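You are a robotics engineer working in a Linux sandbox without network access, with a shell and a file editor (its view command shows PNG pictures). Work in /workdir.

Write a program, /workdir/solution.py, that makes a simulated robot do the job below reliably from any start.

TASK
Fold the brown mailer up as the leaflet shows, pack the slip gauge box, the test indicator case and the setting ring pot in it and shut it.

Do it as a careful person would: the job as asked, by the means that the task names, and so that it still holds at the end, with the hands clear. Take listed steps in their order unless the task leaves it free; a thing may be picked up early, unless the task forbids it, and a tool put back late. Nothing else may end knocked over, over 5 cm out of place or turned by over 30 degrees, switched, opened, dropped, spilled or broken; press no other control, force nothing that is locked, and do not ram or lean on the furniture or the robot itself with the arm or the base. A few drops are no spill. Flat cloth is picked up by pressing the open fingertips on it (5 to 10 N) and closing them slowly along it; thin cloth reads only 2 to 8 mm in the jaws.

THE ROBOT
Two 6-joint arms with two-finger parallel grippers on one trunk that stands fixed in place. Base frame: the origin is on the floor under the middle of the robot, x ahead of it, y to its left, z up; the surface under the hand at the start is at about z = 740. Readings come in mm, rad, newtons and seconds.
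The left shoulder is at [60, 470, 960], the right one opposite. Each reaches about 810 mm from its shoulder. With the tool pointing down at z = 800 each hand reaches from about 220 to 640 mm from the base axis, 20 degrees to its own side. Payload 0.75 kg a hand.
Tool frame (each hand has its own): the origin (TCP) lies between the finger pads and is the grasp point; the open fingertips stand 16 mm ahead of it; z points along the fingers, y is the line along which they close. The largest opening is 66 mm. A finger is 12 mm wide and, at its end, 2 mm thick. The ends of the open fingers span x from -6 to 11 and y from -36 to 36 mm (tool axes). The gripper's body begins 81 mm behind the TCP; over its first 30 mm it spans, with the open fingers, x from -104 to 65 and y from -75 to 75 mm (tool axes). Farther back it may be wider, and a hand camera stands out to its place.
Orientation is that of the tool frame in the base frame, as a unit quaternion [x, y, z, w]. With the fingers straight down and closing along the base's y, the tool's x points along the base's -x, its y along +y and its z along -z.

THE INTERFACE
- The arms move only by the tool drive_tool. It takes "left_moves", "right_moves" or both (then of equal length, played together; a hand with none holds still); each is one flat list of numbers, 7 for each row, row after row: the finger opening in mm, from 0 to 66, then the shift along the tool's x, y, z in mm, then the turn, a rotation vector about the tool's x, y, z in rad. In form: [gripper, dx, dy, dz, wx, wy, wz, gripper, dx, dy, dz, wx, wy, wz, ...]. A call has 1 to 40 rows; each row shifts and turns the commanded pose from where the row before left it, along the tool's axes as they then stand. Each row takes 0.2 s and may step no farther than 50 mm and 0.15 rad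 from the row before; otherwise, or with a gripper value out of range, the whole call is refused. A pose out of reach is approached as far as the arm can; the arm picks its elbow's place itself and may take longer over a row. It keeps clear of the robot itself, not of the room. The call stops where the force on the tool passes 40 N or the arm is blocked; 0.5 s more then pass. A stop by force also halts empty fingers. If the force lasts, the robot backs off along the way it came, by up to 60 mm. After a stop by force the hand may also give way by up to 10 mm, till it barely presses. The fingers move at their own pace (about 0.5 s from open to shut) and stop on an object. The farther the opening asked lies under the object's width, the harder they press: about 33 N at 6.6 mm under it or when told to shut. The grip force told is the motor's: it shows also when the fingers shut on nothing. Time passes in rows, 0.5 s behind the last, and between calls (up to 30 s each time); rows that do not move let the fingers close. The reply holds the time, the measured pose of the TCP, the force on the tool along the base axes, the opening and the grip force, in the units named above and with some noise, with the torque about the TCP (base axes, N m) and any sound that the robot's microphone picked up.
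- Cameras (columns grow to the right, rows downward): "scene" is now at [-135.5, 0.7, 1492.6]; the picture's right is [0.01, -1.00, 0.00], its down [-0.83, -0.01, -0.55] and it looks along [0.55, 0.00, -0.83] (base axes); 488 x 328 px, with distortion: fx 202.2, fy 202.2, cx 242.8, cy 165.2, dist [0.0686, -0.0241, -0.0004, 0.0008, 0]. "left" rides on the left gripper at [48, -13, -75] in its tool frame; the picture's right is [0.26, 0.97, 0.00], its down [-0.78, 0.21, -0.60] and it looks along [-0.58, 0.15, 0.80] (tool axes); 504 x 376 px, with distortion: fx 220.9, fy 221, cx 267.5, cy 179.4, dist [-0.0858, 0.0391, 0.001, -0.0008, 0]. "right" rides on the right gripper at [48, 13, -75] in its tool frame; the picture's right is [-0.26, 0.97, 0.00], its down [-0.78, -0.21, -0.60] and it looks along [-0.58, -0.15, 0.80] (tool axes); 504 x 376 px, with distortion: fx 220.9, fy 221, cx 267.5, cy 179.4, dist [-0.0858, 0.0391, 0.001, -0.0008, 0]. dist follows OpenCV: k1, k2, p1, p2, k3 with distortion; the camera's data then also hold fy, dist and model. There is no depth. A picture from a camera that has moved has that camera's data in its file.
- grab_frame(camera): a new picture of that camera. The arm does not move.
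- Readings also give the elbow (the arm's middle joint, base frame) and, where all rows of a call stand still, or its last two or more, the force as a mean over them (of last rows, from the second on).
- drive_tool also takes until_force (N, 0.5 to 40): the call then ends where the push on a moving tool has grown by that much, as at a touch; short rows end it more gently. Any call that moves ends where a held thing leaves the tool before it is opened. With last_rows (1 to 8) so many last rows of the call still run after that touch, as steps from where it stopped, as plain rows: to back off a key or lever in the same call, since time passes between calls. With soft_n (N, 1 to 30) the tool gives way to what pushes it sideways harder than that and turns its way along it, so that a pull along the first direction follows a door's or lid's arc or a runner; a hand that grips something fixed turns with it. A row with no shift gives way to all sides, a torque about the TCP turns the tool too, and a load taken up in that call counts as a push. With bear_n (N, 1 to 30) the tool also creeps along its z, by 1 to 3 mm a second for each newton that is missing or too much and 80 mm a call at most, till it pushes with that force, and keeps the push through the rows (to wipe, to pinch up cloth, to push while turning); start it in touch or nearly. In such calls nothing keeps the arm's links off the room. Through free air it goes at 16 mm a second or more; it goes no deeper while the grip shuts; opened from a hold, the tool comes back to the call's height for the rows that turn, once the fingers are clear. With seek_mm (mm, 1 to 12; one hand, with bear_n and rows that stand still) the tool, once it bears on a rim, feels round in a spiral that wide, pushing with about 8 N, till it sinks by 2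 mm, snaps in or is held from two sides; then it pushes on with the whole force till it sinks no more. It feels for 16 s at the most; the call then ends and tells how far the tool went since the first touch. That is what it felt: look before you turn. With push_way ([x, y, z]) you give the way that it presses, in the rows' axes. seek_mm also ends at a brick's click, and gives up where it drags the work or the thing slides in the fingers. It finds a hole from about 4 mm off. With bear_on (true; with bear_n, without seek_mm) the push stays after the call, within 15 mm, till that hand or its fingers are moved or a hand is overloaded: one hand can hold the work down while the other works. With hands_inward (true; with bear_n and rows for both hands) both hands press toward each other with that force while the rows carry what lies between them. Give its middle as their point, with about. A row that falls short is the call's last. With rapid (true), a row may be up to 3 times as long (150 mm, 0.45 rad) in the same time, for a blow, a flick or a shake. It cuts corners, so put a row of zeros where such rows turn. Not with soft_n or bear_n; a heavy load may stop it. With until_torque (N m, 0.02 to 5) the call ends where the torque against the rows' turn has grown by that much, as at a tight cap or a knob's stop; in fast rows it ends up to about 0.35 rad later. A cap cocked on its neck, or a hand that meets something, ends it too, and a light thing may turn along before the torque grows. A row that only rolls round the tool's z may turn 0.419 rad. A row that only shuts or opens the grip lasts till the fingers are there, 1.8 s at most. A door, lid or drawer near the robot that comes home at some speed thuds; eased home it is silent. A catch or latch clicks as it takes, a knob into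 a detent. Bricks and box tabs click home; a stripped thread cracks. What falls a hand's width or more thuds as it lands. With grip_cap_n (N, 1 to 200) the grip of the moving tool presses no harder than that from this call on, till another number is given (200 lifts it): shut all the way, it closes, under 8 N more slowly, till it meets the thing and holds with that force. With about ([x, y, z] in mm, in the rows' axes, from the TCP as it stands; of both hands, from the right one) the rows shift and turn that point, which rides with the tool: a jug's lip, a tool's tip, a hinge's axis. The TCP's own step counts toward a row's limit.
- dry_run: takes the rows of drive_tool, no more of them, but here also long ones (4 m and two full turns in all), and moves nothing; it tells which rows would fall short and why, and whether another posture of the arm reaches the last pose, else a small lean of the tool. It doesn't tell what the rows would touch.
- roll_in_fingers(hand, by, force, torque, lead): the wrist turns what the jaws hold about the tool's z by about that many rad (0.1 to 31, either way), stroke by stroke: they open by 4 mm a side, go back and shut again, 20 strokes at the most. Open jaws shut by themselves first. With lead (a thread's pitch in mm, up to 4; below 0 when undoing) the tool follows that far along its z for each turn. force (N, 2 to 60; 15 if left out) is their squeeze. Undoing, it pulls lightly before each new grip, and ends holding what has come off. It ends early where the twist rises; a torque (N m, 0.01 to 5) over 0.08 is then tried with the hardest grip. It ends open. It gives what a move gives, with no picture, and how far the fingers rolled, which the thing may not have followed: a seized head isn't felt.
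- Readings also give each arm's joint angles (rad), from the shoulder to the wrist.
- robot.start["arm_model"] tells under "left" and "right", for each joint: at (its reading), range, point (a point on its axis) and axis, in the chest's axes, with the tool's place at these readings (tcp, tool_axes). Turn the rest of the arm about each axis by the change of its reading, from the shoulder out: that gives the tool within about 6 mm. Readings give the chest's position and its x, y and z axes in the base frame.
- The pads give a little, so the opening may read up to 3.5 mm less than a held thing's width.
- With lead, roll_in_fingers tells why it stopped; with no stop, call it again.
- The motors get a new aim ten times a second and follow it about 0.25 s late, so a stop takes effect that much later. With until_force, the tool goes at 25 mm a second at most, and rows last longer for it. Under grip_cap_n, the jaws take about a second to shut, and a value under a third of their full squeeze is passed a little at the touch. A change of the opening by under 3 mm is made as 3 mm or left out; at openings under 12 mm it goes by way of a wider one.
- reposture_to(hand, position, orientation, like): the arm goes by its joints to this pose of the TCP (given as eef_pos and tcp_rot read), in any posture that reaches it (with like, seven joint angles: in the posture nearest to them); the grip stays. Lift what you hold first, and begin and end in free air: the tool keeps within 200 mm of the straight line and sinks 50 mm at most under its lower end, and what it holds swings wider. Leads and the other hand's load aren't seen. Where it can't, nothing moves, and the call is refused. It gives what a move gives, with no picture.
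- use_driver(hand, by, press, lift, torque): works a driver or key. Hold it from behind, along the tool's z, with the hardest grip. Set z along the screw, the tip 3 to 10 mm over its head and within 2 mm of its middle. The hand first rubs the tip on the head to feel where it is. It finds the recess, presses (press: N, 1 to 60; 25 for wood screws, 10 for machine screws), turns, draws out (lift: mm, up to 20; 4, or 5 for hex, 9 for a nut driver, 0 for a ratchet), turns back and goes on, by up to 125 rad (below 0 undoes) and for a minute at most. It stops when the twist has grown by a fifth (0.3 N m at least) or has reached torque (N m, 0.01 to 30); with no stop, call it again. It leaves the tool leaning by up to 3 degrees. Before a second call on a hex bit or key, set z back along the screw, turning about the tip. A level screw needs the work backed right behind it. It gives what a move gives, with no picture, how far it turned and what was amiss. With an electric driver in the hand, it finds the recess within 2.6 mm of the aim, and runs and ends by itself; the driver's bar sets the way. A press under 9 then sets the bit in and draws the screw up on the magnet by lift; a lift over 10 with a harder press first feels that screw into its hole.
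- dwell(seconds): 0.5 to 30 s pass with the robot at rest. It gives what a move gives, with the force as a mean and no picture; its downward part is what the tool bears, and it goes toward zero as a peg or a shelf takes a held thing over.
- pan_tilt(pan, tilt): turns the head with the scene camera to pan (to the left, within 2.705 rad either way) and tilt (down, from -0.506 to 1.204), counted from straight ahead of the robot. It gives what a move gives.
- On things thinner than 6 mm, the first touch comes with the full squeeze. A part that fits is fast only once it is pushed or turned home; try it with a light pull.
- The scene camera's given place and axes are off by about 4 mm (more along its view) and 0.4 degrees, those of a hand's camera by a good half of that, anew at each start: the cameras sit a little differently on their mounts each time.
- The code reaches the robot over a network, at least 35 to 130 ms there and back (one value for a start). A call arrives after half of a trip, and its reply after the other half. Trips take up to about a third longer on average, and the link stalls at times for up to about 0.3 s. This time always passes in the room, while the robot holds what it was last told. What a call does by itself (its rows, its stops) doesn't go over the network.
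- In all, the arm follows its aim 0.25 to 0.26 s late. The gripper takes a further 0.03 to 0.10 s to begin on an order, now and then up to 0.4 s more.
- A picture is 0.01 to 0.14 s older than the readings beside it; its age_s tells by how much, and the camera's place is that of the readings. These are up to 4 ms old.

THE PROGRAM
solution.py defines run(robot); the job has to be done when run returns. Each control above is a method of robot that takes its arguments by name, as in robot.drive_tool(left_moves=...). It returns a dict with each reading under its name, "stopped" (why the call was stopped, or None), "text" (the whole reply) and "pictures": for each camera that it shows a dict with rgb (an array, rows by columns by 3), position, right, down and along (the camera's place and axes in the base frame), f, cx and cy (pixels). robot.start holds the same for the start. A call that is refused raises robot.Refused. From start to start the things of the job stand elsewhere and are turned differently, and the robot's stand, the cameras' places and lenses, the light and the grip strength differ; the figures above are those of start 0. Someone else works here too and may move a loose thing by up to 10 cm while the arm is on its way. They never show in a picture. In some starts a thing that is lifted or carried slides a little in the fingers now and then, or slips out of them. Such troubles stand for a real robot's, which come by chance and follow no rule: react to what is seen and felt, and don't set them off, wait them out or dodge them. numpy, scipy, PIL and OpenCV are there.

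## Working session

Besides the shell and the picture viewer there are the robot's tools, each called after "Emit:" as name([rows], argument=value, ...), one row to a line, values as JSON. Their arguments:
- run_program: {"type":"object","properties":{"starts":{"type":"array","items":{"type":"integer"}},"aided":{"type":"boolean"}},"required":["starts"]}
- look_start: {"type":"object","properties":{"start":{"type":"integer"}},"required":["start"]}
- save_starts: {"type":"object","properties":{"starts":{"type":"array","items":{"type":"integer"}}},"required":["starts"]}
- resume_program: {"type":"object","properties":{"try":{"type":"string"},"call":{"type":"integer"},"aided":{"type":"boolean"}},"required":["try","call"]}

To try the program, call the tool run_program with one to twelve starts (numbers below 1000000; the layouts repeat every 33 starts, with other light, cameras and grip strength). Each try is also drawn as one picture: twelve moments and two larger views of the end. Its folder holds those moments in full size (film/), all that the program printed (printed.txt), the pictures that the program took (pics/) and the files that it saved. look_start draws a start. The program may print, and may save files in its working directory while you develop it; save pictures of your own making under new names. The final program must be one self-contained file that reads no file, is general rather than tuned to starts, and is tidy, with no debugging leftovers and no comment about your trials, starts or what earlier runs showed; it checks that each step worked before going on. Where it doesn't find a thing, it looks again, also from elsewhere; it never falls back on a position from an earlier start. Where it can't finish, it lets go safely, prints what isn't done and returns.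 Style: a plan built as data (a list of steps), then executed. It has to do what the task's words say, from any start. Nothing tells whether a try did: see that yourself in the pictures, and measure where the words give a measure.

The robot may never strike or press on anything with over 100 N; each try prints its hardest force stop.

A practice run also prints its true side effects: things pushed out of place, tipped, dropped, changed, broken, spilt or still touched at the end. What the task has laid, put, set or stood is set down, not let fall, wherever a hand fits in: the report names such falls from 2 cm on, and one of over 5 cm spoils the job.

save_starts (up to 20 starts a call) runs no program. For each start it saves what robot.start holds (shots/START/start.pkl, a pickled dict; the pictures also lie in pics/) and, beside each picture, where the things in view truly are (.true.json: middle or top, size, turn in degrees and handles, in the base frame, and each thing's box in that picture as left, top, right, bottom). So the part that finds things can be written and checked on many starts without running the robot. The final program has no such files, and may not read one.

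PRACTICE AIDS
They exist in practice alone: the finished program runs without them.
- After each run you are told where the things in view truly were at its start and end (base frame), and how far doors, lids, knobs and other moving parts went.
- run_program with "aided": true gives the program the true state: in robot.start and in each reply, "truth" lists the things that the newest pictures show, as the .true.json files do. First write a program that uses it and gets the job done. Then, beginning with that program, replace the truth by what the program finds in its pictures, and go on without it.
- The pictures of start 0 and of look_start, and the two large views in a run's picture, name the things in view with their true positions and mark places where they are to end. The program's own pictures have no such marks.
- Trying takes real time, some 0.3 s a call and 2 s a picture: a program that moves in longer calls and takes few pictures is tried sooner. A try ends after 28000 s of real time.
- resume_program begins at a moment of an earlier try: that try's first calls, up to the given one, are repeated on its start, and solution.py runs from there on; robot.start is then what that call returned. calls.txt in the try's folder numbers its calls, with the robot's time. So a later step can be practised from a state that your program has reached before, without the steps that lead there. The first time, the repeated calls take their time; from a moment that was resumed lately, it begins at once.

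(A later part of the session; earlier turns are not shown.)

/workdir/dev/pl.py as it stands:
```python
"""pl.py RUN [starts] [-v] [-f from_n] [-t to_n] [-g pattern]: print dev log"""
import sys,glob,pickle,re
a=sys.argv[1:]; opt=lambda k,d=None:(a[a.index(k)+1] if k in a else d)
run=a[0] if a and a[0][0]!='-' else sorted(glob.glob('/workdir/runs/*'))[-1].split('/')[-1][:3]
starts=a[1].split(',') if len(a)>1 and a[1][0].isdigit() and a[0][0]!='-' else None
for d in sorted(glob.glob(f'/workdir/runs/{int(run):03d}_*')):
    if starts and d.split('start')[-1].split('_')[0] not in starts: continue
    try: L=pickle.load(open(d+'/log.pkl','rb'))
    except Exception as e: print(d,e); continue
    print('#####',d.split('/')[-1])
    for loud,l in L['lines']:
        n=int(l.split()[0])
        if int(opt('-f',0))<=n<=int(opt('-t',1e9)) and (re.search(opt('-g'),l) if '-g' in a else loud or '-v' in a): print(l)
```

Emit:
run_program(starts=[14,26,28,9,3,31], aided=true)

```text
start 14: the program ran to its end; ended at 635 s after 377 calls; force stops 0; side effects: parcel tray was pushed out of place; picture: runs/070_start14/film.png
truly, at the start (base frame, mm): brown mailer middle [339.0, -64.0, 741.0], turned -86.0 degrees; slip gauge box middle [423.0, 226.0, 754.0], turned 83.0 degrees; brown mailer inside top [343.0, -64.0, 743.0], turned -86.0 degrees; test indicator case middle [502.0, 211.0, 754.0], turned 74.0 degrees; setting ring pot middle [579.0, 197.0, 754.0], turned 79.0 degrees; brown mailer left inner wall middle [326.0, 120.0, 741.0], turned to 0.0 degrees (shut 90.0, open 0.0); brown mailer front wall middle [256.0, -69.0, 741.0], turned to 0.0 degrees (shut 90.0, open 0.0); brown mailer left wall top middle [328.0, 91.0, 741.0], turned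 to 0.0 degrees (shut 90.0, open 0.0); outgoing tray middle [502.0, 211.0, 747.0], turned 79.0 degrees; brown mailer left outer wall middle [330.0, 61.0, 741.0], turned to -0.0 degrees (shut 90.0, open 0.0); brown mailer left front ear middle [249.0, 50.0, 741.0], turned to -0.0 degrees (shut 90.0, open 0.0); brown mailer left back ear middle [412.0, 61.0, 741.0], turned to 0.0 degrees (shut 90.0, open 0.0); brown mailer right front ear middle [265.0, -189.0, 741.0], turned to -0.0 degrees (shut 90.0, open 0.0); red banana plug middle [502.0, 345.0, 746.0], turned -90.0 degrees; brown mailer back wall middle [422.0, -58.0, 741.0], turned to -0.0 degrees (shut 90.0, open 0.0); brown mailer right outer wall middle [347.0, -189.0, 741.0], turned to -0.0 degrees (shut 90.0, open 0.0)
truly, at the end (base frame, mm): brown mailer middle [391.0, -16.0, 741.0], turned -90.0 degrees; slip gauge box middle [253.0, 361.0, 754.0], turned 95.0 degrees; brown mailer inside top [395.0, -16.0, 743.0], turned -90.0 degrees; test indicator case middle [333.0, 362.0, 754.0], turned 86.0 degrees; setting ring pot middle [411.0, 363.0, 754.0], turned 91.0 degrees; brown mailer left lid wing middle [449.0, 90.0, 851.0], turned to 0.1 degrees (shut 90.0, open 0.0); brown mailer right lid wing middle [449.0, -123.0, 851.0], turned to 0.2 degrees (shut 90.0, open 0.0); brown mailer tuck flap middle [450.0, -16.0, 927.0], turned to 1.2 degrees (shut 90.0, open 0.0); brown mailer left wall top middle [392.0, 79.0, 795.0], turned to 79.7 degrees (shut 90.0, open 0.0); brown mailer right wall top middle [391.0, -111.0, 795.0], turned to 79.9 degrees (shut 90.0, open 0.0); brown mailer lid middle [449.0, -16.0, 849.0], turned to -0.0 degrees (shut 90.0, open 0.0); brown mailer right front ear middle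 [359.0, -111.0, 767.0], turned to 89.5 degrees (shut 90.0, open 0.0); brown mailer left inner wall middle [392.0, 75.0, 770.0], turned to 99.4 degrees (shut 90.0, open 0.0); brown mailer left outer wall middle [392.0, 82.0, 768.0], turned to 89.6 degrees (shut 90.0, open 0.0); brown mailer right outer wall middle [391.0, -115.0, 768.0], turned to 89.6 degrees (shut 90.0, open 0.0); brown mailer right inner wall middle [391.0, -108.0, 770.0], turned to 99.2 degrees (shut 90.0, open 0.0)
truly, parts that move: brown mailer left inner wall turns from 90 (shut) to 0 (open) degrees: 0 at the start, 0 to 110 on the way, 99.4 at the end; brown mailer front wall turns from 90 (shut) to 0 (open) degrees: 0 at the start, 0 to 89.2 on the way, 89.2 at the end; brown mailer left wall top turns from 90 (shut) to 0 (open) degrees: 0 at the start, -0.5 to 96.7 on the way, 79.7 at the end; brown mailer left outer wall turns from 90 (shut) to 0 (open) degrees: -0 at the start, -0 to 90.5 on the way, 89.6 at the end; brown mailer left front ear turns from 90 (shut) to 0 (open) degrees: -0 at the start, -0 to 156 on the way, 89.5 at the end; brown mailer left back ear turns from 90 (shut) to 0 (open) degrees: 0 at the start, -73.4 to 148.8 on the way, 89.5 at the end; brown mailer right front ear turns from 90 (shut) to 0 (open) degrees: -0 at the start, -0 to 153.7 on the way, 89.5 at the end; brown mailer back wall turns from 90 (shut) to 0 (open) degrees: -0 at the start, -0 to 160.9 on the way, 89.3 at the end

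start 26: the program ran to its end; ended at 723 s after 433 calls; force stops 0; side effects: parcel tray was pushed out of place; picture: runs/070_start26/film.png
truly, at the start (base frame, mm): brown mailer middle [358.0, -87.0, 741.0], turned -54.0 degrees; slip gauge box middle [419.0, 230.0, 754.0], turned 91.0 degrees; brown mailer inside top [362.0, -85.0, 743.0], turned -54.0 degrees; test indicator case middle [499.0, 226.0, 754.0], turned 82.0 degrees; setting ring pot middle [577.0, 221.0, 754.0], turned 87.0 degrees; brown mailer front wall middle [291.0, -136.0, 741.0], turned to 0.0 degrees (shut 90.0, open 0.0); brown mailer back wall middle [426.0, -38.0, 741.0], turned to -0.0 degrees (shut 90.0, open 0.0); brown mailer right front ear middle [363.0, -232.0, 741.0], turned to -0.0 degrees (shut 90.0, open 0.0); brown mailer right outer wall middle [432.0, -188.0, 741.0], turned to -0.0 degrees (shut 90.0, open 0.0); brown mailer left front ear middle [222.0, -38.0, 741.0], turned to -0.0 degrees (shut 90.0, open 0.0); brown mailer left outer wall middle [285.0, 14.0, 741.0], turned to -0.0 degrees (shut 90.0, open 0.0); brown mailer right wall top middle [450.0, -212.0, 741.0], turned to 0.0 degrees (shut 90.0, open 0.0); brown mailer right back ear middle [495.0, -136.0, 741.0], turned to 0.0 degrees (shut 90.0, open 0.0); brown mailer left wall top middle [267.0, 38.0, 741.0], turned to 0.0 degrees (shut 90.0, open 0.0); brown mailer left back ear middle [354.0, 58.0, 741.0], turned to 0.0 degrees (shut 90.0, open 0.0); brown mailer right inner wall middle [467.0, -236.0, 741.0], turned to 0.0 degrees (shut 90.0, open 0.0)
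truly, at the end (base frame, mm): brown mailer middle [433.0, -84.0, 741.0], turned -89.0 degrees; slip gauge box middle [256.0, 363.0, 754.0], turned 92.0 degrees; brown mailer inside top [437.0, -84.0, 743.0], turned -89.0 degrees; test indicator case middle [336.0, 362.0, 754.0], turned 83.0 degrees; setting ring pot middle [414.0, 359.0, 754.0], turned 88.0 degrees; brown mailer left lid wing middle [500.0, 23.0, 850.0], turned to 0.1 degrees (shut 90.0, open 0.0); brown mailer right lid wing middle [503.0, -190.0, 850.0], turned to 0.2 degrees (shut 90.0, open 0.0); brown mailer tuck flap middle [510.0, -84.0, 926.0], turned to 1.3 degrees (shut 90.0, open 0.0); brown mailer right inner wall middle [435.0, -191.0, 799.0], turned to 64.6 degrees (shut 90.0, open 0.0); brown mailer right wall top middle [435.0, -216.0, 786.0], turned to 42.2 degrees (shut 90.0, open 0.0); brown mailer right front ear middle [381.0, -180.0, 777.0], turned to 89.4 degrees (shut 90.0, open 0.0); brown mailer left front ear middle [379.0, 11.0, 777.0], turned to 87.2 degrees (shut 90.0, open 0.0); brown mailer lid middle [502.0, -84.0, 849.0], turned to -0.2 degrees (shut 90.0, open 0.0); brown mailer right outer wall middle [435.0, -199.0, 762.0], turned to 51.2 degrees (shut 90.0, open 0.0); brown mailer right back ear middle [469.0, -180.0, 769.0], turned to 86.8 degrees (shut 90.0, open 0.0); brown mailer left back ear middle [467.0, 14.0, 769.0], turned to 83.2 degrees (shut 90.0, open 0.0)
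truly, parts that move: brown mailer front wall turns from 90 (shut) to 0 (open) degrees: 0 at the start, 0 to 87.5 on the way, 50.8 at the end; brown mailer back wall turns from 90 (shut) to 0 (open) degrees: -0 at the start, -0 to 155.4 on the way, 83.9 at the end; brown mailer right front ear turns from 90 (shut) to 0 (open) degrees: -0 at the start, -0 to 151.6 on the way, 89.4 at the end; brown mailer right outer wall turns from 90 (shut) to 0 (open) degrees: -0 at the start, -0 to 90.4 on the way, 51.2 at the end; brown mailer left front ear turns from 90 (shut) to 0 (open) degrees: -0 at the start, -0 to 147.5 on the way, 87.2 at the end; brown mailer left outer wall turns from 90 (shut) to 0 (open) degrees: -0 at the start, -0 to 5.1 on the way, 0.7 at the end; brown mailer right wall top turns from 90 (shut) to 0 (open) degrees: 0 at the start, 0 to 82.5 on the way, 42.2 at the end; brown mailer right back ear turns from 90 (shut) to 0 (open) degrees: 0 at the start, -54.2 to 147 on the way, 86.8 at the end

start 28: the program ran to its end; ended at 210 s after 136 calls; force stops 0; side effects: parcel tray was pushed out of place; picture: runs/070_start28/film.png
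truly, at the start (base frame, mm): brown mailer middle [389.0, -111.0, 741.0], turned -93.0 degrees; slip gauge box middle [415.0, 173.0, 754.0], turned 168.0 degrees; brown mailer inside top [393.0, -111.0, 743.0], turned -93.0 degrees; test indicator case middle [437.0, 250.0, 754.0], turned 159.0 degrees; setting ring pot middle [458.0, 326.0, 754.0], turned 164.0 degrees; outgoing tray middle [437.0, 250.0, 747.0], turned 164.0 degrees; brown mailer front wall middle [307.0, -106.0, 741.0], turned to -0.0 degrees (shut 90.0, open 0.0); brown mailer left front ear middle [315.0, 13.0, 741.0], turned to -0.0 degrees (shut 90.0, open 0.0); brown mailer left inner wall middle [400.0, 73.0, 741.0], turned to 0.0 degrees (shut 90.0, open 0.0); red banana plug middle [602.0, 295.0, 746.0], turned -90.0 degrees; brown mailer left outer wall middle [397.0, 14.0, 741.0], turned to -0.0 degrees (shut 90.0, open 0.0); red banana plug middle [602.0, 335.0, 746.0], turned -90.0 degrees; brown mailer left wall top middle [399.0, 44.0, 741.0], turned to 0.0 degrees (shut 90.0, open 0.0); yellow banana plug middle [602.0, 380.0, 746.0], turned -90.0 degrees; brown mailer right front ear middle [301.0, -226.0, 741.0], turned to -0.0 degrees (shut 90.0, open 0.0); yellow banana plug middle [602.0, 420.0, 746.0], turned -90.0 degrees
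truly, at the end (base frame, mm): brown mailer middle [389.0, -111.0, 741.0], turned -93.0 degrees; slip gauge box middle [396.0, 337.0, 754.0], turned -176.0 degrees; brown mailer inside top [393.0, -111.0, 743.0], turned -93.0 degrees; test indicator case middle [395.0, 417.0, 754.0], turned 175.0 degrees; setting ring pot middle [395.0, 495.0, 754.0], turned -180.0 degrees; brown mailer left outer wall middle [397.0, 14.0, 741.0], turned to -0.0 degrees (shut 90.0, open 0.0); brown mailer left wall top middle [399.0, 44.0, 741.0], turned to 0.0 degrees (shut 90.0, open 0.0); brown mailer right outer wall middle [382.0, -236.0, 741.0], turned to -0.0 degrees (shut 90.0, open 0.0); brown mailer right wall top middle [380.0, -266.0, 741.0], turned to 0.0 degrees (shut 90.0, open 0.0); brown mailer right front ear middle [301.0, -226.0, 741.0], turned to -0.0 degrees (shut 90.0, open 0.0); brown mailer left inner wall middle [400.0, 73.0, 741.0], turned to 0.0 degrees (shut 90.0, open 0.0); brown mailer left front ear middle [315.0, 13.0, 741.0], turned to -0.0 degrees (shut 90.0, open 0.0); brown mailer right inner wall middle [379.0, -295.0, 741.0], turned to 0.0 degrees (shut 90.0, open 0.0); brown mailer left back ear middle [478.0, 4.0, 741.0], turned to 0.0 degrees (shut 90.0, open 0.0); brown mailer right back ear middle [464.0, -235.0, 741.0], turned to 0.0 degrees (shut 90.0, open 0.0); brown mailer front wall middle [307.0, -106.0, 741.0], turned to -0.0 degrees (shut 90.0, open 0.0)
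truly, parts that move: brown mailer front wall turns from 90 (shut) to 0 (open) degrees: -0 at the start, -0 to -0 on the way, -0 at the end; brown mailer left front ear turns from 90 (shut) to 0 (open) degrees: -0 at the start, -0 to -0 on the way, -0 at the end; brown mailer left inner wall turns from 90 (shut) to 0 (open) degrees: 0 at the start, 0 to 0 on the way, 0 at the end; brown mailer left outer wall turns from 90 (shut) to 0 (open) degrees: -0 at the start, -0 to -0 on the way, -0 at the end; brown mailer left wall top turns from 90 (shut) to 0 (open) degrees: 0 at the start, 0 to 0 on the way, 0 at the end; brown mailer right front ear turns from 90 (shut) to 0 (open) degrees: -0 at the start, -0 to -0 on the way, -0 at the end; brown mailer left back ear turns from 90 (shut) to 0 (open) degrees: 0 at the start, 0 to 0 on the way, 0 at the end; brown mailer back wall turns from 90 (shut) to 0 (open) degrees: -0 at the start, -0 to -0 on the way, -0 at the end

start 9: the program ran to its end; ended at 628 s after 377 calls; force stops 0; side effects: parcel tray was pushed out of place; picture: runs/070_start9/film.png
truly, at the start (base frame, mm): brown mailer middle [352.0, -125.0, 741.0], turned -106.0 degrees; slip gauge box middle [553.0, 211.0, 754.0], turned -91.0 degrees; brown mailer inside top [356.0, -126.0, 743.0], turned -106.0 degrees; test indicator case middle [474.0, 218.0, 754.0], turned -100.0 degrees; setting ring pot middle [396.0, 224.0, 754.0], turned -95.0 degrees; brown mailer left outer wall middle [386.0, -5.0, 741.0], turned to -0.0 degrees (shut 90.0, open 0.0); brown mailer front wall middle [272.0, -103.0, 741.0], turned to 0.0 degrees (shut 90.0, open 0.0); brown mailer left front ear middle [306.0, 12.0, 741.0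], turned to -0.0 degrees (shut 90.0, open 0.0); brown mailer left wall top middle [394.0, 24.0, 741.0], turned to 0.0 degrees (shut 90.0, open 0.0); brown mailer back wall middle [432.0, -148.0, 741.0], turned to -0.0 degrees (shut 90.0, open 0.0); brown mailer left back ear middle [463.0, -33.0, 741.0], turned to 0.0 degrees (shut 90.0, open 0.0); brown mailer left inner wall middle [403.0, 52.0, 741.0], turned to 0.0 degrees (shut 90.0, open 0.0); outgoing tray middle [474.0, 218.0, 747.0], turned -95.0 degrees; brown mailer right outer wall middle [318.0, -245.0, 741.0], turned to -0.0 degrees (shut 90.0, open 0.0); brown mailer right front ear middle [240.0, -218.0, 741.0], turned to -0.0 degrees (shut 90.0, open 0.0); brown mailer lid middle [510.0, -170.0, 741.0], turned to -0.0 degrees (shut 90.0, open 0.0)
truly, at the end (base frame, mm): brown mailer middle [392.0, -17.0, 741.0], turned -90.0 degrees; slip gauge box middle [477.0, 356.0, 754.0], turned -87.0 degrees; brown mailer inside top [396.0, -17.0, 743.0], turned -90.0 degrees; test indicator case middle [397.0, 358.0, 754.0], turned -96.0 degrees; setting ring pot middle [319.0, 360.0, 754.0], turned -91.0 degrees; brown mailer left lid wing middle [450.0, 89.0, 851.0], turned to 0.2 degrees (shut 90.0, open 0.0); brown mailer right lid wing middle [450.0, -124.0, 851.0], turned to 0.2 degrees (shut 90.0, open 0.0); brown mailer tuck flap middle [451.0, -18.0, 927.0], turned to 1.2 degrees (shut 90.0, open 0.0); brown mailer left wall top middle [392.0, 78.0, 795.0], turned to 79.6 degrees (shut 90.0, open 0.0); brown mailer right wall top middle [392.0, -113.0, 795.0], turned to 79.5 degrees (shut 90.0, open 0.0); brown mailer lid middle [450.0, -18.0, 849.0], turned to -0.1 degrees (shut 90.0, open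 0.0); brown mailer left inner wall middle [392.0, 74.0, 770.0], turned to 99.5 degrees (shut 90.0, open 0.0); brown mailer left outer wall middle [392.0, 81.0, 768.0], turned to 89.6 degrees (shut 90.0, open 0.0); brown mailer right inner wall middle [392.0, -109.0, 770.0], turned to 99.6 degrees (shut 90.0, open 0.0); brown mailer left front ear middle [360.0, 78.0, 767.0], turned to 89.5 degrees (shut 90.0, open 0.0); brown mailer right outer wall middle [392.0, -116.0, 768.0], turned to 89.6 degrees (shut 90.0, open 0.0)
truly, parts that move: brown mailer left outer wall turns from 90 (shut) to 0 (open) degrees: -0 at the start, -0 to 90.5 on the way, 89.6 at the end; brown mailer front wall turns from 90 (shut) to 0 (open) degrees: 0 at the start, 0 to 89.5 on the way, 89.5 at the end; brown mailer left front ear turns from 90 (shut) to 0 (open) degrees: -0 at the start, -0 to 157.4 on the way, 89.5 at the end; brown mailer left wall top turns from 90 (shut) to 0 (open) degrees: 0 at the start, -0.5 to 98.9 on the way, 79.6 at the end; brown mailer back wall turns from 90 (shut) to 0 (open) degrees: -0 at the start, -0 to 161.4 on the way, 89.3 at the end; brown mailer left back ear turns from 90 (shut) to 0 (open) degrees: 0 at the start, -75.1 to 144.1 on the way, 89.5 at the end; brown mailer left inner wall turns from 90 (shut) to 0 (open) degrees: 0 at the start, 0 to 110.2 on the way, 99.5 at the end; brown mailer right outer wall turns from 90 (shut) to 0 (open) degrees: -0 at the start, -0 to 90.5 on the way, 89.6 at the end

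start 3: the program ran to its end; ended at 165 s after 105 calls; force stops 0; side effects: parcel tray was pushed out of place; picture: runs/070_start3/film.png
truly, at the start (base frame, mm): brown mailer middle [360.0, -369.0, 741.0], turned -96.0 degrees; slip gauge box middle [526.0, 2.0, 754.0], turned -90.0 degrees; brown mailer inside top [364.0, -369.0, 743.0], turned -96.0 degrees; test indicator case middle [446.0, 7.0, 754.0], turned -99.0 degrees; setting ring pot middle [369.0, 13.0, 754.0], turned -94.0 degrees; outgoing tray middle [446.0, 7.0, 747.0], turned -94.0 degrees; brown mailer front wall middle [278.0, -360.0, 741.0], turned to 0.0 degrees (shut 90.0, open 0.0); brown mailer left front ear middle [290.0, -241.0, 741.0], turned to -0.0 degrees (shut 90.0, open 0.0); brown mailer left inner wall middle [378.0, -185.0, 741.0], turned to 0.0 degrees (shut 90.0, open 0.0); brown mailer left outer wall middle [372.0, -244.0, 741.0], turned to -0.0 degrees (shut 90.0, open 0.0); brown mailer back wall middle [443.0, -377.0, 741.0], turned to -0.0 degrees (shut 90.0, open 0.0); brown mailer left wall top middle [375.0, -214.0, 741.0], turned to 0.0 degrees (shut 90.0, open 0.0); brown mailer right front ear middle [267.0, -480.0, 741.0], turned to -0.0 degrees (shut 90.0, open 0.0); brown mailer right outer wall middle [348.0, -493.0, 741.0], turned to -0.0 degrees (shut 90.0, open 0.0); brown mailer left back ear middle [453.0, -258.0, 741.0], turned to 0.0 degrees (shut 90.0, open 0.0); red banana plug middle [502.0, 145.0, 746.0], turned -90.0 degrees
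truly, at the end (base frame, mm): brown mailer middle [360.0, -369.0, 741.0], turned -96.0 degrees; slip gauge box middle [435.0, 324.0, 754.0], turned -87.0 degrees; brown mailer inside top [364.0, -369.0, 743.0], turned -96.0 degrees; test indicator case middle [355.0, 325.0, 754.0], turned -96.0 degrees; setting ring pot middle [277.0, 326.0, 754.0], turned -91.0 degrees; brown mailer right front ear middle [267.0, -480.0, 741.0], turned to -0.0 degrees (shut 90.0, open 0.0); brown mailer right outer wall middle [348.0, -493.0, 741.0], turned to -0.0 degrees (shut 90.0, open 0.0); brown mailer front wall middle [278.0, -360.0, 741.0], turned to 0.0 degrees (shut 90.0, open 0.0); brown mailer right wall top middle [345.0, -523.0, 741.0], turned to 0.0 degrees (shut 90.0, open 0.0); brown mailer right inner wall middle [342.0, -552.0, 741.0], turned to 0.0 degrees (shut 90.0, open 0.0); brown mailer right back ear middle [430.0, -496.0, 741.0], turned to 0.0 degrees (shut 90.0, open 0.0); brown mailer left inner wall middle [378.0, -185.0, 741.0], turned to 0.0 degrees (shut 90.0, open 0.0); brown mailer back wall middle [443.0, -377.0, 741.0], turned to -0.0 degrees (shut 90.0, open 0.0); red banana plug middle [502.0, 145.0, 746.0], turned -90.0 degrees; brown mailer left front ear middle [290.0, -241.0, 741.0], turned to -0.0 degrees (shut 90.0, open 0.0); brown mailer left wall top middle [375.0, -214.0, 741.0], turned to 0.0 degrees (shut 90.0, open 0.0)
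truly, parts that move: brown mailer front wall turns from 90 (shut) to 0 (open) degrees: 0 at the start, 0 to 0 on the way, 0 at the end; brown mailer left front ear turns from 90 (shut) to 0 (open) degrees: -0 at the start, -0 to -0 on the way, -0 at the end; brown mailer left inner wall turns from 90 (shut) to 0 (open) degrees: 0 at the start, 0 to 0 on the way, 0 at the end; brown mailer left outer wall turns from 90 (shut) to 0 (open) degrees: -0 at the start, -0 to -0 on the way, -0 at the end; brown mailer back wall turns from 90 (shut) to 0 (open) degrees: -0 at the start, -0 to -0 on the way, -0 at the end; brown mailer left wall top turns from 90 (shut) to 0 (open) degrees: 0 at the start, 0 to 0 on the way, 0 at the end; brown mailer right front ear turns from 90 (shut) to 0 (open) degrees: -0 at the start, -0 to -0 on the way, -0 at the end; brown mailer right outer wall turns from 90 (shut) to 0 (open) degrees: -0 at the start, -0 to -0 on the way, -0 at the end

start 31: the program ran to its end; ended at 178 s after 121 calls; force stops 0; side effects: parcel tray was pushed out of place; picture: runs/070_start31/film.png
truly, at the start (base frame, mm): brown mailer middle [471.0, -247.0, 741.0], turned 129.0 degrees; slip gauge box middle [453.0, 45.0, 754.0], turned 99.0 degrees; brown mailer inside top [467.0, -250.0, 743.0], turned 129.0 degrees; test indicator case middle [533.0, 52.0, 754.0], turned 90.0 degrees; setting ring pot middle [610.0, 58.0, 754.0], turned 95.0 degrees; brown mailer back wall middle [406.0, -299.0, 741.0], turned to -0.0 degrees (shut 90.0, open 0.0); brown mailer right back ear middle [332.0, -205.0, 741.0], turned to 0.0 degrees (shut 90.0, open 0.0); brown mailer right outer wall middle [393.0, -150.0, 741.0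], turned to -0.0 degrees (shut 90.0, open 0.0); brown mailer lid middle [342.0, -350.0, 741.0], turned to -0.0 degrees (shut 90.0, open 0.0); brown mailer right lid wing middle [275.0, -268.0, 741.0], turned to 0.0 degrees (shut 90.0, open 0.0); brown mailer right wall top middle [374.0, -126.0, 741.0], turned to 0.0 degrees (shut 90.0, open 0.0); brown mailer right inner wall middle [356.0, -103.0, 741.0], turned to 0.0 degrees (shut 90.0, open 0.0); brown mailer front wall middle [535.0, -196.0, 741.0], turned to 0.0 degrees (shut 90.0, open 0.0); brown mailer left back ear middle [481.0, -392.0, 741.0], turned to 0.0 degrees (shut 90.0, open 0.0); brown mailer right front ear middle [460.0, -103.0, 741.0], turned to -0.0 degrees (shut 90.0, open 0.0); brown mailer tuck flap middle [281.0, -398.0, 741.0], turned to -0.0 degrees (shut 90.0, open 0.0)
truly, at the end (base frame, mm): brown mailer middle [471.0, -247.0, 741.0], turned 129.0 degrees; slip gauge box middle [318.0, 353.0, 754.0], turned 94.0 degrees; brown mailer inside top [467.0, -250.0, 743.0], turned 129.0 degrees; test indicator case middle [398.0, 353.0, 754.0], turned 85.0 degrees; setting ring pot middle [476.0, 353.0, 754.0], turned 91.0 degrees; brown mailer right front ear middle [460.0, -103.0, 741.0], turned to -0.0 degrees (shut 90.0, open 0.0); brown mailer right wall top middle [374.0, -126.0, 741.0], turned to 0.0 degrees (shut 90.0, open 0.0); brown mailer right inner wall middle [356.0, -103.0, 741.0], turned to 0.0 degrees (shut 90.0, open 0.0); brown mailer right outer wall middle [393.0, -150.0, 741.0], turned to -0.0 degrees (shut 90.0, open 0.0); brown mailer lid middle [342.0, -350.0, 741.0], turned to -0.0 degrees (shut 90.0, open 0.0); brown mailer back wall middle [406.0, -299.0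, 741.0], turned to -0.0 degrees (shut 90.0, open 0.0); brown mailer tuck flap middle [281.0, -398.0, 741.0], turned to -0.0 degrees (shut 90.0, open 0.0); brown mailer left lid wing middle [407.0, -434.0, 741.0], turned to 0.0 degrees (shut 90.0, open 0.0); brown mailer right back ear middle [332.0, -205.0, 741.0], turned to 0.0 degrees (shut 90.0, open 0.0); brown mailer front wall middle [535.0, -196.0, 741.0], turned to 0.0 degrees (shut 90.0, open 0.0); brown mailer right lid wing middle [275.0, -268.0, 741.0], turned to 0.0 degrees (shut 90.0, open 0.0)
truly, parts that move: brown mailer back wall turns from 90 (shut) to 0 (open) degrees: -0 at the start, -0 to -0 on the way, -0 at the end; brown mailer right back ear turns from 90 (shut) to 0 (open) degrees: 0 at the start, 0 to 0 on the way, 0 at the end; brown mailer right outer wall turns from 90 (shut) to 0 (open) degrees: -0 at the start, -0 to -0 on the way, -0 at the end; brown mailer lid turns from 90 (shut) to 0 (open) degrees: -0 at the start, -0 to -0 on the way, -0 at the end; brown mailer right lid wing turns from 90 (shut) to 0 (open) degrees: 0 at the start, 0 to 0 on the way, 0 at the end; brown mailer right wall top turns from 90 (shut) to 0 (open) degrees: 0 at the start, 0 to 0 on the way, 0 at the end; brown mailer right inner wall turns from 90 (shut) to 0 (open) degrees: 0 at the start, 0 to 0 on the way, 0 at the end; brown mailer front wall turns from 90 (shut) to 0 (open) degrees: 0 at the start, 0 to 0 on the way, 0 at the end
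```

```bash
cd /workdir; python3 dev/pl.py 70 28,3,31 | cut -c1-220; python3 dev/pl.py 70 14 | cut -c1-200
```

```text
##### 070_start28
0 == find the things  t=0
5 == get to know the arms  t=7
55 adjust n 16 rms 0.75 [ 0.8  0.3 -0.  -2.7  0.6 -1.6] [ 0.5 -0.1 -0.1 -0.2  0.3  4.5] [-2.5  2.7 -0.6]
62 look [ 386.7 -108.5  -93.5] err [ 0.2 -0.2  0.1] [88. 92. 91.]  | err 
62 == slide the tray aside  t=90
64 tray [432.7 252.7  73.5] 0.74 [437.0, 250.0, 747.0]
74 tray [387.7 504.   94.5] 0.60 [394.0, 416.0, 747.0]
80 look [ 386.7 -108.4  -93.5] err [ 0.2 -0.1  0.1] [88. 93. 91.]  | err 
80 == slide the tray aside 1 t=120
82 tray [392.3 420.   91. ] 0.63 [394.0, 416.0, 747.0]
92 tray [387.7 504.   94.5] 0.60 [394.0, 416.0, 747.0]
98 look [ 386.6 -108.4  -93.5] err [ 0.2 -0.1  0.1] [88. 93. 91.]  | err 
98 == slide the tray aside 2 t=149
100 tray [392.3 417.7  91. ] 0.63 [394.0, 416.0, 747.0]
110 tray [387.7 504.   94.5] 0.60 [394.0, 416.0, 747.0]
116 look [ 386.6 -108.5  -93.5] err [ 0.1 -0.3  0.1] [88. 92. 92.]  | err 
116 == slide the tray aside 3 t=178
118 tray [392.3 420.   91. ] 0.63 [394.0, 416.0, 747.0]
128 tray [392.3 506.3  90. ] 0.60 [394.0, 417.0, 747.0]
134 look [ 386.4 -108.4  -93.5] err [-0.1 -0.2  0.1] [88. 91. 89.]  | err 
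136 !! Stopped (slide the tray aside). Not done: slide the tray aside; slide the blank between the hands; get to know the arms at the site; break the front and back creases; stand the back wall up; turn the box to face t
136 real 241 s, cpu 4 s, pics 45
##### 070_start3
0 == find the things  t=0
5 == get to know the arms  t=7
39 adjust n 10 rms 0.72 [0.5 0.  0.1 0.1 0.2 1.9] [-0.7  0.   0.   0.7  3.1 -5.4] [-9.6 -1.6  0.1]
46 look [ 351.5 -372.1  -96. ] err [ 1.1 -1.6 -0.1] [95. 97. 91.]  | err 
46 == slide the tray aside  t=84
48 tray [439.7   5.3 176. ] 0.76 [446.0, 7.0, 747.0]
58 tray [567.  446.  181.5] 0.55 [355.0, 324.0, 747.0]
64 look [ 351.5 -372.   -96. ] err [ 1.1 -1.5 -0. ] [95. 99. 91.]  | err 
64 == slide the tray aside 1 t=117
66 tray [700. 446. 180.] 0.59 [355.0, 324.0, 747.0]
66 !! slide the tray aside: the left hand cannot reach
77 look [ 351.5 -372.   -96. ] err [ 1.1 -1.5 -0.1] [95. 98. 92.]  | err 
77 == slide the tray aside 2 t=131
79 tray [686.  446.  178.5] 0.58 [355.0, 324.0, 747.0]
79 !! slide the tray aside: the left hand cannot reach
90 look [ 351.4 -372.   -96. ] err [ 1.  -1.5 -0. ] [95. 99. 92.]  | err 
90 == slide the tray aside 3 t=146
92 tray [686.  446.  178.5] 0.58 [355.0, 324.0, 747.0]
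92 !! slide the tray aside: the left hand cannot reach
103 look [ 351.4 -371.9  -96. ] err [ 0.9 -1.4 -0.1] [95. 97. 92.]  | err 
105 !! Stopped (slide the tray aside). Not done: slide the tray aside; slide the blank between the hands; get to know the arms at the site; break the front and back creases; stand the back wall up; turn the box to face t
105 real 186 s, cpu 4 s, pics 42
##### 070_start31
0 == find the things  t=0
5 == get to know the arms  t=6
55 adjust n 16 rms 0.88 [ 0.   0.8 -0.5 -2.9  2.2  2.4] [-0.6 -0.3 -0.1  3.8 -0.7  3.5] [ 1.6  7.1 -0.1]
62 look [ 473.5 -239.5  129. ] err [0.9 0.4 0.1] [85. 92. 93.]  | err 
62 == slide the tray aside  t=92
64 tray [535.3  63.7   6.5] 0.72 [533.0, 52.0, 747.0]
74 tray [607.  511.7   0. ] 0.56 [398.0, 354.0, 747.0]
80 look [ 473.3 -239.5  128.9] err [0.7 0.4 0. ] [85. 90. 92.]  | err 
80 == slide the tray aside 1 t=125
82 tray [712.  511.7   0. ] 0.60 [398.0, 354.0, 747.0]
82 !! slide the tray aside: the left hand cannot reach
93 look [ 473.3 -239.4  129. ] err [0.7 0.5 0.1] [85. 90. 91.]  | err 
93 == slide the tray aside 2 t=142
95 tray [712.  511.7   0. ] 0.60 [398.0, 354.0, 747.0]
95 !! slide the tray aside: the left hand cannot reach
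106 look [ 473.2 -239.5  128.9] err [0.6 0.4 0. ] [85. 91. 92.]  | err 
106 == slide the tray aside 3 t=158
108 tray [733.  511.7   0. ] 0.61 [398.0, 354.0, 747.0]
108 !! slide the tray aside: the left hand cannot reach
119 look [ 473.4 -239.5  128.9] err [0.8 0.3 0. ] [85. 90. 91.]  | err 
121 !! Stopped (slide the tray aside). Not done: slide the tray aside; slide the blank between the hands; get to know the arms at the site; break the front and back creases; stand the back wall up; turn the box to face t
121 real 203 s, cpu 4 s, pics 48
##### 070_start14
0 == find the things  t=0
5 == get to know the arms  t=7
55 adjust n 16 rms 0.69 [-1.5  0.2 -0.   2.5  2.   1.6] [-0.6 -0.1 -0.   2.7 -0.5  1.9] [-0.4  2.7 -0. ]
62 look [338.7 -61.5 -86. ] err [ 0.  -0.2  0. ] [96. 88. 88.]  | err 
62 == slide the tray aside  t=90
64 tray [502.7 217.7 169.5] 0.75 [502.0, 211.0, 747.0]
74 tray [330.3 369.3 180. ] 0.66 [333.0, 364.0, 747.0]
80 look [338.7 -61.3 -86. ] err [0. 0. 0.] [97. 86. 87.]  | err 
80 == slide the blank between the hands  t=120
93 look [ 408.   -76.7 -140.7] err [0.4 0.5 0.3] [95. 91. 90.]  | err 
93 == slide the blank between the hands 1 t=141
106 look [ 401.4  -54.  -155.8] err [-0.2  0.2  0.3] [93. 91. 94.]  | err 
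106 == get to know the arms at the site  t=159
156 adjust n 32 rms 0.83 [-1.5  0.1  0.1  2.6  1.9  1.4] [-0.7 -0.1 -0.   2.8 -0.6  1.8] [0.  3.1 0.2]
163 look [ 402.1  -53.8 -155.9] err [0.5 0.5 0.2] [93. 95. 95.]  | err 
163 == break the front and back creases  t=238
174 seesaw 24 23.8
188 look [ 402.4  -55.1 -155.7] err [0.8 0.2 0.4] [90. 94. 88.] F=42 B=24 | err 
188 == stand the back wall up  t=280
205 look [ 402.3  -50.8 -156.6] err [0.7 0.5 0.4] [89. 96. 82.] F=41 B=96 lbe=-38 rbe=-38 | err 
205 == turn the box to face the robot  t=316
223 look [417.2 -89.3 -90.9] err [ 1.6 -0.1  0.1] [86. 88. 89.] F=48 B=90 lbe=-38 rbe=-38 | err 
223 == fold the left ears in  t=345
250 look [427.4 -87.2 -90.5] err [1.8 0.  0.6] [86. 87. 85.] F=49 B=86 lfe=92 lbe=88 rbe=-38 | err 
250 == turn the box to face the robot  t=411
268 look [415.  -85.9 -90.4] err [1.3 0.4 0.6] [87. 85. 86.] F=49 B=87 lfe=92 lbe=88 rbe=-38 | err 
268 == fold the right ears in  t=439
295 look [421.3 -87.7 -90.8] err [1.7 0.6 0.3] [90. 84. 89.] F=50 B=84 lfe=92 lbe=88 rfe=91 rbe=87 | err 
295 == roll the right wall and lock it  t=506
327 look [425.5 -88.  -90.7] err [1.9 0.3 0.4] [88. 91. 85.] F=88 B=88 lfe=92 lbe=88 rfe=90 rbe=90 ro=90 rt=80 ri=99 | err 
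327 == roll the left wall and lock it  t=557
359 look [425.9 -88.7 -91. ] err [2.2 0.5 0. ] [89. 88. 90.] F=89 B=89 lfe=90 lbe=90 lo=90 lt=80 li=99 rfe=90 rbe=90 ro=90 rt=80 ri=99 | err 
359 == bring the box to the middle  t=607
377 look [392.  -13.4 -90. ] err [ 1.4 -0.2  0. ] [85. 90. 91.] F=89 B=89 lfe=90 lbe=90 lo=90 lt=80 li=99 rfe=90 rbe=90 ro=90 rt=80 ri=99 | err 
377 !! The mailer is folded, packed and shut.
377 real 1044 s, cpu 10 s, pics 97
```

```bash
cd /workdir; python3 dev/pl.py 70 26 -f 80 | cut -c1-150; python3 dev/pl.py 70 14 -v -f 205 -t 327 -g '^\d+  ' | cut -c1-170
```

```text
##### 070_start26
80 look [359.1 -87.1 -53.7] err [ 0.3 -0.3  0. ] [96. 95. 96.]  | err 
80 == slide the blank between the hands  t=119
93 look [441.6 -83.  -87.1] err [-0.2 -0.2 -0.3] [95. 90. 95.]  | err 
93 == slide the blank between the hands 1 t=138
106 look [ 439.   -65.4 -131.1] err [ 0.1 -0.6 -0.3] [95. 95. 97.]  | err 
106 == slide the blank between the hands 2 t=157
119 look [ 427.   -53.2 -143.5] err [ 0.1 -0.4  0.2] [99. 92. 97.]  | err 
119 == slide the blank between the hands 3 t=175
132 look [ 419.6  -46.8 -147.9] err [-0.2 -0.  -0.1] [98. 92. 97.]  | err 
132 == get to know the arms at the site  t=191
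182 adjust n 32 rms 0.74 [-0.8 -0.   0.1  1.8  0.1 -3.7] [ 0.7  0.2 -0.2 -1.3 -0.5  2.7] [ 0.9  0.3 -0. ]
189 look [ 420.2  -46.9 -148. ] err [ 0.4 -0.1 -0.2] [98. 92. 96.]  | err 
189 == break the front and back creases  t=271
200 seesaw 24 23.9
214 look [ 420.4  -48.4 -148.1] err [ 0.6 -0.6 -0.4] [96. 96. 95.] F=41 B=24 | err 
214 == stand the back wall up  t=314
231 look [ 420.5  -48.2 -148.4] err [ 0.6 -0.4 -0.6] [95. 98. 93.] F=41 B=91 lbe=-25 rbe=-25 | err 
231 == turn the box to face the robot  t=350
249 look [415.5 -87.  -91.1] err [ 0.7 -0.2 -0.3] [88. 97. 93.] F=48 B=86 lbe=-25 rbe=-25 | err 
249 == fold the left ears in  t=380
263 !! fold the left ears in: refused: row 11 steps farther than a row can; nothing moved
276 look [429.5 -95.9 -87.2] err [ 0.7 -0.1 -0.5] [87. 95. 95.] F=51 B=82 lfe=87 lbe=-22 rbe=-21 | err 
276 == turn the box to face the robot  t=431
282 !! turn the box to face the robot: the front wall is not between the fingers
294 look [457.2 -92.1 -87.8] err [ 0.4 -0.3 -0. ] [88. 94. 94.] F=50 B=83 lfe=87 lbe=-22 rbe=-21 | err 
294 == turn the box to face the robot 1 t=458
312 look [421.7 -85.6 -90.1] err [ 0.8 -0.8 -0.3] [88. 92. 96.] F=51 B=82 lfe=87 lbe=-22 rbe=-21 | err 
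312 == fold the left ears in 1 t=488
334 look [441.8 -86.7 -88.9] err [ 0.   0.1 -0.2] [89. 90. 93.] F=51 B=80 lfe=87 lbe=83 rbe=-21 | err 
334 == turn the box to face the robot  t=538
352 look [419.5 -83.4 -89. ] err [ 0.7 -0.6 -0.2] [87. 93. 95.] F=51 B=80 lfe=87 lbe=83 rbe=-21 | err 
352 == fold the right ears in  t=568
379 look [435.1 -83.1 -88.6] err [ 1.3 -0.3  0.2] [85. 90. 94.] F=51 B=78 lfe=87 lbe=83 rfe=90 rbe=87 | err 
379 == turn the box to face the robot  t=636
397 look [421.1 -83.2 -88.3] err [ 1.3 -0.4 -0.5] [86. 94. 96.] F=51 B=79 lfe=87 lbe=83 rfe=90 rbe=87 | err 
397 == roll the right wall and lock it  t=666
430 look [434.5 -84.6 -89.2] err [ 0.7 -0.8 -0.4] [86. 95. 96.] F=51 B=84 lfe=87 lbe=83 rfe=89 rbe=87 ro=51 rt=42 ri=65 | err 
432 !! Stopped (roll the right wall and lock it). Not done: roll the right wall and lock it; roll the left wall and lock it; bring the box to the midd
432 real 1181 s, cpu 12 s, pics 117
##### 070_start14
212  front l -56,-54,18 e-3,3,2 F2,-7,5 g2.1 box-1,4,-0 t0 F=86 B=93 lbe=-38
214  carried l -51,-51,20 e1,6,3 F-6,-1,7 g2.1 box3,6,-1 t1 F=86 B=91 lbe=-38
230  front r 52,-56,19 e-0,0,3 F3,-1,3 g2.3 box-1,0,-0 t0 F=86 B=90 rbe=-38
234  ear l -59,-33,18 e3,-3,-2 F-3,-2,1 g0.0 box-1,0,-0 t0 F=85 B=90 lfe=156 lbe=-38
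236  rest l -139,-25,20 e2,3,0 F3,2,-3 g0.0 box-1,0,-0 t0 F=85 B=89 lfe=92 lbe=-38
239  ear l -64,31,19 e-2,3,-0 F-3,-3,3 g0.0 box-1,0,-0 t0 F=85 B=86 lfe=92 lbe=147
241  rest l -141,31,18 e1,3,-2 F3,4,-3 g0.0 box-1,0,-0 t0 F=85 B=86 lfe=92 lbe=88
257  front l -50,-56,16 e2,1,-0 F-4,-3,2 g2.1 box1,0,-1 t0 F=86 B=86 lfe=92 lbe=88
259  carried l -51,-53,17 e2,4,1 F2,3,-0 g2.3 box0,4,-0 t0 F=86 B=86 lfe=92 lbe=88
275  front l -50,-56,18 e2,0,1 F-4,-4,2 g2.3 box1,-0,-1 t0 F=86 B=87 lfe=92 lbe=88
279  ear r 62,-30,20 e-0,-1,0 F-1,3,-2 g0.0 box1,-0,-1 t0 F=86 B=87 lfe=92 lbe=88 rfe=154 rbe=-38
281  rest r 140,-26,22 e-1,2,2 F-0,2,-3 g0.0 box1,-0,-1 t0 F=86 lfe=92 lbe=88 rfe=91 rbe=-38
284  ear r 62,30,22 e0,0,1 F2,-3,1 g0.0 box1,-0,-1 t0 F=86 B=84 lfe=92 lbe=88 rfe=91 rbe=146
286  rest r 141,28,23 e0,-1,2 F0,-2,2 g0.0 box1,-0,-1 t0 F=86 lfe=92 lbe=88 rfe=91 rbe=87
303  front l -51,-56,17 e2,1,1 F-4,-3,2 g2.1 box2,0,-1 t0 F=86 B=84 lfe=92 lbe=88
304  tilt l -52,-55,30 e3,2,0 F5,3,-0 g2.1 box2,1,-0 t7 F=81 B=84 lfe=92 lbe=88 lo=4
307  under r 197,3,7 e3,3,1 F2,-2,2 g0.0 box-2,3,-0 t0 F=86 B=84 lfe=92 lbe=88 rfe=91 rbe=87 ro=9 rt=5 ri=4
308  stood r 104,-3,89 e-1,-3,-0 F3,-3,2 g35.4 box-2,3,-0 t0 F=86 lfe=92 lbe=88 rfe=91 rbe=90 ro=90 rt=9 ri=8
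309  rolled r 92,-1,39 e-6,-1,2 F-1,-0,3 g56.8 box-2,3,-0 t0 F=86 lfe=92 lbe=88 rfe=91 rbe=89 ro=87 rt=86 ri=42
311  low r 82,3,12 e2,3,3 F-1,1,3 g30.4 box-2,3,-0 t0 F=86 B=86 lfe=92 lbe=88 rfe=91 rbe=90 ro=90 rt=97 ri=58
312  rock r 92,5,13 e8,5,4 F2,1,-1 g8.5 box-3,4,1 t0 F=86 B=86 lfe=92 lbe=88 rfe=90 rbe=90 ro=90 rt=70 ri=110
313  rock r 93,2,12 e-4,2,4 F-1,1,2 g9.0 box-2,2,-0 t0 F=87 B=86 lfe=92 lbe=88 rfe=90 rbe=90 ro=90 rt=75 ri=105
314  rock r 92,2,12 e1,2,3 F-3,4,-3 g9.2 box-2,2,-0 t0 F=87 B=86 lfe=92 lbe=88 rfe=90 rbe=90 ro=90 rt=74 ri=106
315  rock r 94,-0,11 e-3,-0,3 F2,-2,2 g8.7 box-1,1,-1 t0 F=87 B=86 lfe=92 lbe=88 rfe=90 rbe=90 ro=90 rt=80 ri=100 heard: click, click
316  rock r 93,1,11 e2,1,2 F-1,2,-0 g8.3 box-1,1,-1 t0 F=87 B=86 lfe=92 lbe=88 rfe=90 rbe=90 ro=90 rt=80 ri=100
```

```bash
cd /workdir; python3 dev/pl.py 70 26 -v -f 395 -g '^\d+  ' | cut -c1-170;  python3 dev/pl.py 70 26 -v -f 160 -t 285 -g '^\d+  ' | cut -c1-150; python3 dev/pl.py 70 9 -v -f 150 -g 'rolled|low|rock|look' | cut -c1-170
```

```text
##### 070_start26
406  front l -48,-53,29 e5,4,13 F-5,-3,2 g2.0 box-0,4,-1 t3 F=83 B=79 lfe=87 lbe=83
407  tilt l -49,-51,42 e5,6,12 F5,2,0 g2.0 box-0,6,0 t9 F=79 B=79 lfe=87 lbe=83 lo=5
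410  under r 196,7,12 e2,7,6 F2,-3,2 g0.0 box-6,4,0 t0 F=87 lfe=87 lbe=83 rfe=90 rbe=87 ro=8 rt=5 ri=4
411  stood r 101,-0,94 e-4,-0,5 F2,-2,1 g36.4 box-6,4,0 t0 F=87 lfe=87 lbe=83 rfe=90 rbe=90 ro=90 rt=8 ri=7
412  rolled r 91,4,44 e-6,4,7 F-2,0,3 g56.4 box-6,4,0 t0 F=87 lfe=87 lbe=83 rfe=90 rbe=88 ro=86 rt=72 ri=52
414  low r 79,5,16 e-1,5,7 F-1,0,2 g32.0 box-6,4,0 t0 F=87 B=83 lfe=87 lbe=83 rfe=90 rbe=89 ro=88 rt=82 ri=70
415  rock r 88,7,16 e5,7,7 F0,3,-4 g8.2 box-7,4,0 t0 F=87 B=84 lfe=87 lbe=83 rfe=90 rbe=90 ro=90 rt=70 ri=110
416  rock r 91,2,16 e-6,2,8 F-1,-1,-2 g8.8 box-4,2,-1 t0 F=87 B=84 lfe=87 lbe=83 rfe=90 rbe=90 ro=90 rt=70 ri=110
417  rock r 90,3,16 e-2,3,6 F-2,1,-2 g8.8 box-5,3,-1 t0 F=87 B=84 lfe=87 lbe=83 rfe=90 rbe=90 ro=90 rt=68 ri=112
418  rock r 91,3,16 e-6,3,7 F-1,-3,-0 g8.8 box-4,3,-1 t0 F=87 B=84 lfe=87 lbe=83 rfe=90 rbe=90 ro=90 rt=69 ri=111
419  rock r 90,4,16 e-2,4,7 F-3,2,-2 g8.2 box-5,3,0 t0 F=87 B=84 lfe=87 lbe=83 rfe=90 rbe=90 ro=90 rt=66 ri=113
##### 070_start26
194  hold r 9,87,6 e-1,2,3 F2,-0,25 g0.0 box-1,-1,0 t0 
196  edge l 25,-108,0 e1,2,0 F1,-14,4 g31.6 box-1,-1,0 t0 
197  top l 24,5,158 e-1,-2,1 F-1,-9,8 g30.3 box-0,37,0 t69 F=8 B=69 ro=2
202  pinch l 45,-65,58 e0,1,-1 F2,-4,4 g2.0 box-1,5,0 t24 F=6 B=24 ro=2
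205  bent l 45,-54,27 e0,3,2 F1,-5,3 g2.0 box-1,3,0 t1 F=85 B=24
219  hold l -166,-13,6 e-1,2,3 F-0,2,25 g0.0 box-1,-0,0 t0 F=41
220  under r -64,237,65 e1,-1,2 F-6,3,-4 g0.0 box-1,-0,0 t0 F=41 B=25
221  130 r -65,20,41 e0,-7,3 F4,1,5 g0.0 box0,-1,0 t0 F=41 B=134 L=2
222  top r -69,18,31 e-4,2,11 F10,7,22 g0.0 box0,-1,0 t0 F=41 B=143 L=2 lbe=-10
223  held r -68,13,23 e-3,-3,2 F-4,3,13 g0.0 box0,-1,0 t0 F=41 B=155 L=2 lbe=-54 rbe=-54
238  front l -53,-54,20 e-0,3,3 F1,-5,2 g2.4 box-0,4,1 t0 F=85 B=88 lbe=-25
240  carried l -52,-54,20 e1,3,3 F-4,-2,4 g2.0 box1,3,0 t0 F=86 B=87 lbe=-25
257  front r 49,-53,25 e-4,4,9 F2,-2,2 g2.0 box-4,3,0 t5 F=82 B=82 rbe=-25
261  ear l -55,-25,33 e7,5,13 F-3,0,1 g0.0 box4,-1,-1 t0 F=88 B=83 lfe=147 lbe=-25
263  rest l -135,-23,31 e6,5,11 F2,3,-3 g0.0 box4,-1,-1 t0 F=87 B=83 lfe=87 lbe=-25
263  trouble l -135,-23,31 e0,0,0 F2,3,-3 g0.0 box4,-1,-1 t0 F=87 B=83 lfe=87 lbe=-25
263  trouble r 55,-58,16 e0,0,0 F-1,1,9 g2.0 box4,-1,-1 t0 F=87 B=83 lfe=87 lbe=-25
282  trouble l -47,-54,38 e5,6,22 F-0,-0,5 g5.1 box-3,26,-1 t0 F=58 B=83 lfe=87 lbe=-22
282  trouble r 112,-64,214 e-0,-0,-0 F-2,0,-0 g66.0 box-3,26,-1 t0 F=58 B=83 lfe=87 lbe=-22
##### 070_start9
163 look [ 415.8  -47.  -148.7] err [-0.3 -0.3  0.2] [96. 90. 97.]  | err 
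188 look [ 419.   -53.3 -148.8] err [-0.  -0.5  0. ] [93. 95. 91.] F=42 B=27 | err 
205 look [ 419.5  -51.7 -149.4] err [-0.6  0.1  0.5] [94. 93. 94.] F=42 B=96 lbe=-39 rbe=-39 | err 
223 look [414.7 -89.1 -90.8] err [ 0.6 -0.3  0.1] [93. 96. 96.] F=49 B=90 lbe=-39 rbe=-39 | err 
250 look [424.4 -89.6 -90.8] err [ 0.3 -0.8  0. ] [88. 86. 93.] F=49 B=86 lfe=93 lbe=85 rbe=-39 | err 
277 look [432.5 -91.9 -92.1] err [ 0.4 -0.1 -0.2] [89. 84. 94.] F=50 B=84 lfe=93 lbe=85 rfe=92 rbe=89 | err 
295 look [415.9 -86.2 -90.7] err [ 0.8 -0.4  0.2] [90. 86. 93.] F=50 B=85 lfe=93 lbe=85 rfe=92 rbe=89 | err 
309  rolled r 90,-0,39 e-8,-0,2 F-2,-1,2 g56.6 box-4,3,1 t0 F=86 lfe=93 lbe=85 rfe=90 rbe=89 ro=87 rt=92 ri=35
311  low r 80,4,12 e-1,4,3 F-1,-0,3 g32.3 box-4,3,1 t0 F=86 B=86 lfe=93 lbe=85 rfe=90 rbe=90 ro=90 rt=98 ri=55
312  rock r 89,8,12 e5,8,3 F1,1,1 g8.3 box-7,5,2 t0 F=87 B=86 lfe=93 lbe=85 rfe=90 rbe=90 ro=90 rt=70 ri=110
313  rock r 91,3,12 e-6,3,3 F-0,-0,2 g8.7 box-5,2,-0 t0 F=87 B=86 lfe=93 lbe=85 rfe=90 rbe=90 ro=90 rt=74 ri=106
314  rock r 90,3,11 e-2,3,2 F-4,4,-0 g9.0 box-5,2,-0 t0 F=87 B=86 lfe=93 lbe=85 rfe=90 rbe=90 ro=90 rt=70 ri=110
315  rock r 92,1,11 e-4,1,2 F1,-1,2 g8.7 box-4,1,-0 t0 F=87 B=86 lfe=93 lbe=85 rfe=90 rbe=90 ro=90 rt=80 ri=101 heard: click, click
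316  rock r 92,1,10 e-0,1,1 F-0,1,-0 g8.3 box-4,1,-0 t0 F=88 B=87 lfe=93 lbe=85 rfe=90 rbe=90 ro=90 rt=80 ri=101
327 look [419.6 -88.  -90.1] err [ 1.5 -1.2 -0.3] [90. 90. 91.] F=88 B=88 lfe=93 lbe=85 rfe=90 rbe=90 ro=90 rt=80 ri=100 | err 
341  rolled l -92,-2,37 e6,-2,0 F-1,0,2 g56.4 box2,1,-1 t0 F=89 lfe=92 lbe=89 lo=86 lt=86 li=43 rfe=90 ro=90 rt=80 ri=100
343  low l -81,6,17 e-1,6,8 F-3,-1,5 g32.9 box3,2,-1 t0 F=89 lfe=91 lbe=90 lo=90 lt=99 li=50 rbe=90 ro=90 rt=80 ri=100
344  rock l -90,10,16 e-7,10,7 F-3,0,4 g8.5 box6,4,-3 t0 F=89 lfe=90 lbe=90 lo=90 lt=70 li=110 rbe=90 ro=90 rt=80 ri=100
345  rock l -92,6,15 e4,6,7 F-1,0,3 g8.7 box4,2,-1 t0 F=89 lfe=90 lbe=90 lo=90 lt=75 li=105 rbe=90 ro=90 rt=80 ri=100
346  rock l -92,6,16 e0,6,6 F4,3,3 g9.0 box4,2,-1 t0 F=89 lfe=90 lbe=90 lo=90 lt=70 li=110 rbe=90 ro=90 rt=80 ri=100
347  rock l -93,4,15 e3,4,6 F-3,-1,3 g8.5 box3,1,0 t0 F=89 lfe=90 lbe=90 lo=90 lt=80 li=100 rbe=90 ro=90 rt=80 ri=100 heard: click, click
348  rock l -93,4,15 e-1,4,6 F3,2,-0 g8.3 box3,1,0 t0 F=89 lfe=90 lbe=90 lo=90 lt=80 li=101 rbe=90 ro=90 rt=80 ri=100
359 look [420.4 -87.  -90.3] err [ 1.3 -0.2 -0.5] [90. 97. 95.] F=89 B=89 lfe=90 lbe=90 lo=90 lt=80 li=100 rfe=90 rbe=90 ro=90 rt=80 ri=100 | err 
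377 look [389.6 -14.3 -89.9] err [-0.4 -0.5 -0. ] [89. 98. 92.] F=90 B=89 lfe=90 lbe=90 lo=90 lt=80 li=100 rfe=90 rbe=90 ro=90 rt=80 ri=100 | err 
```

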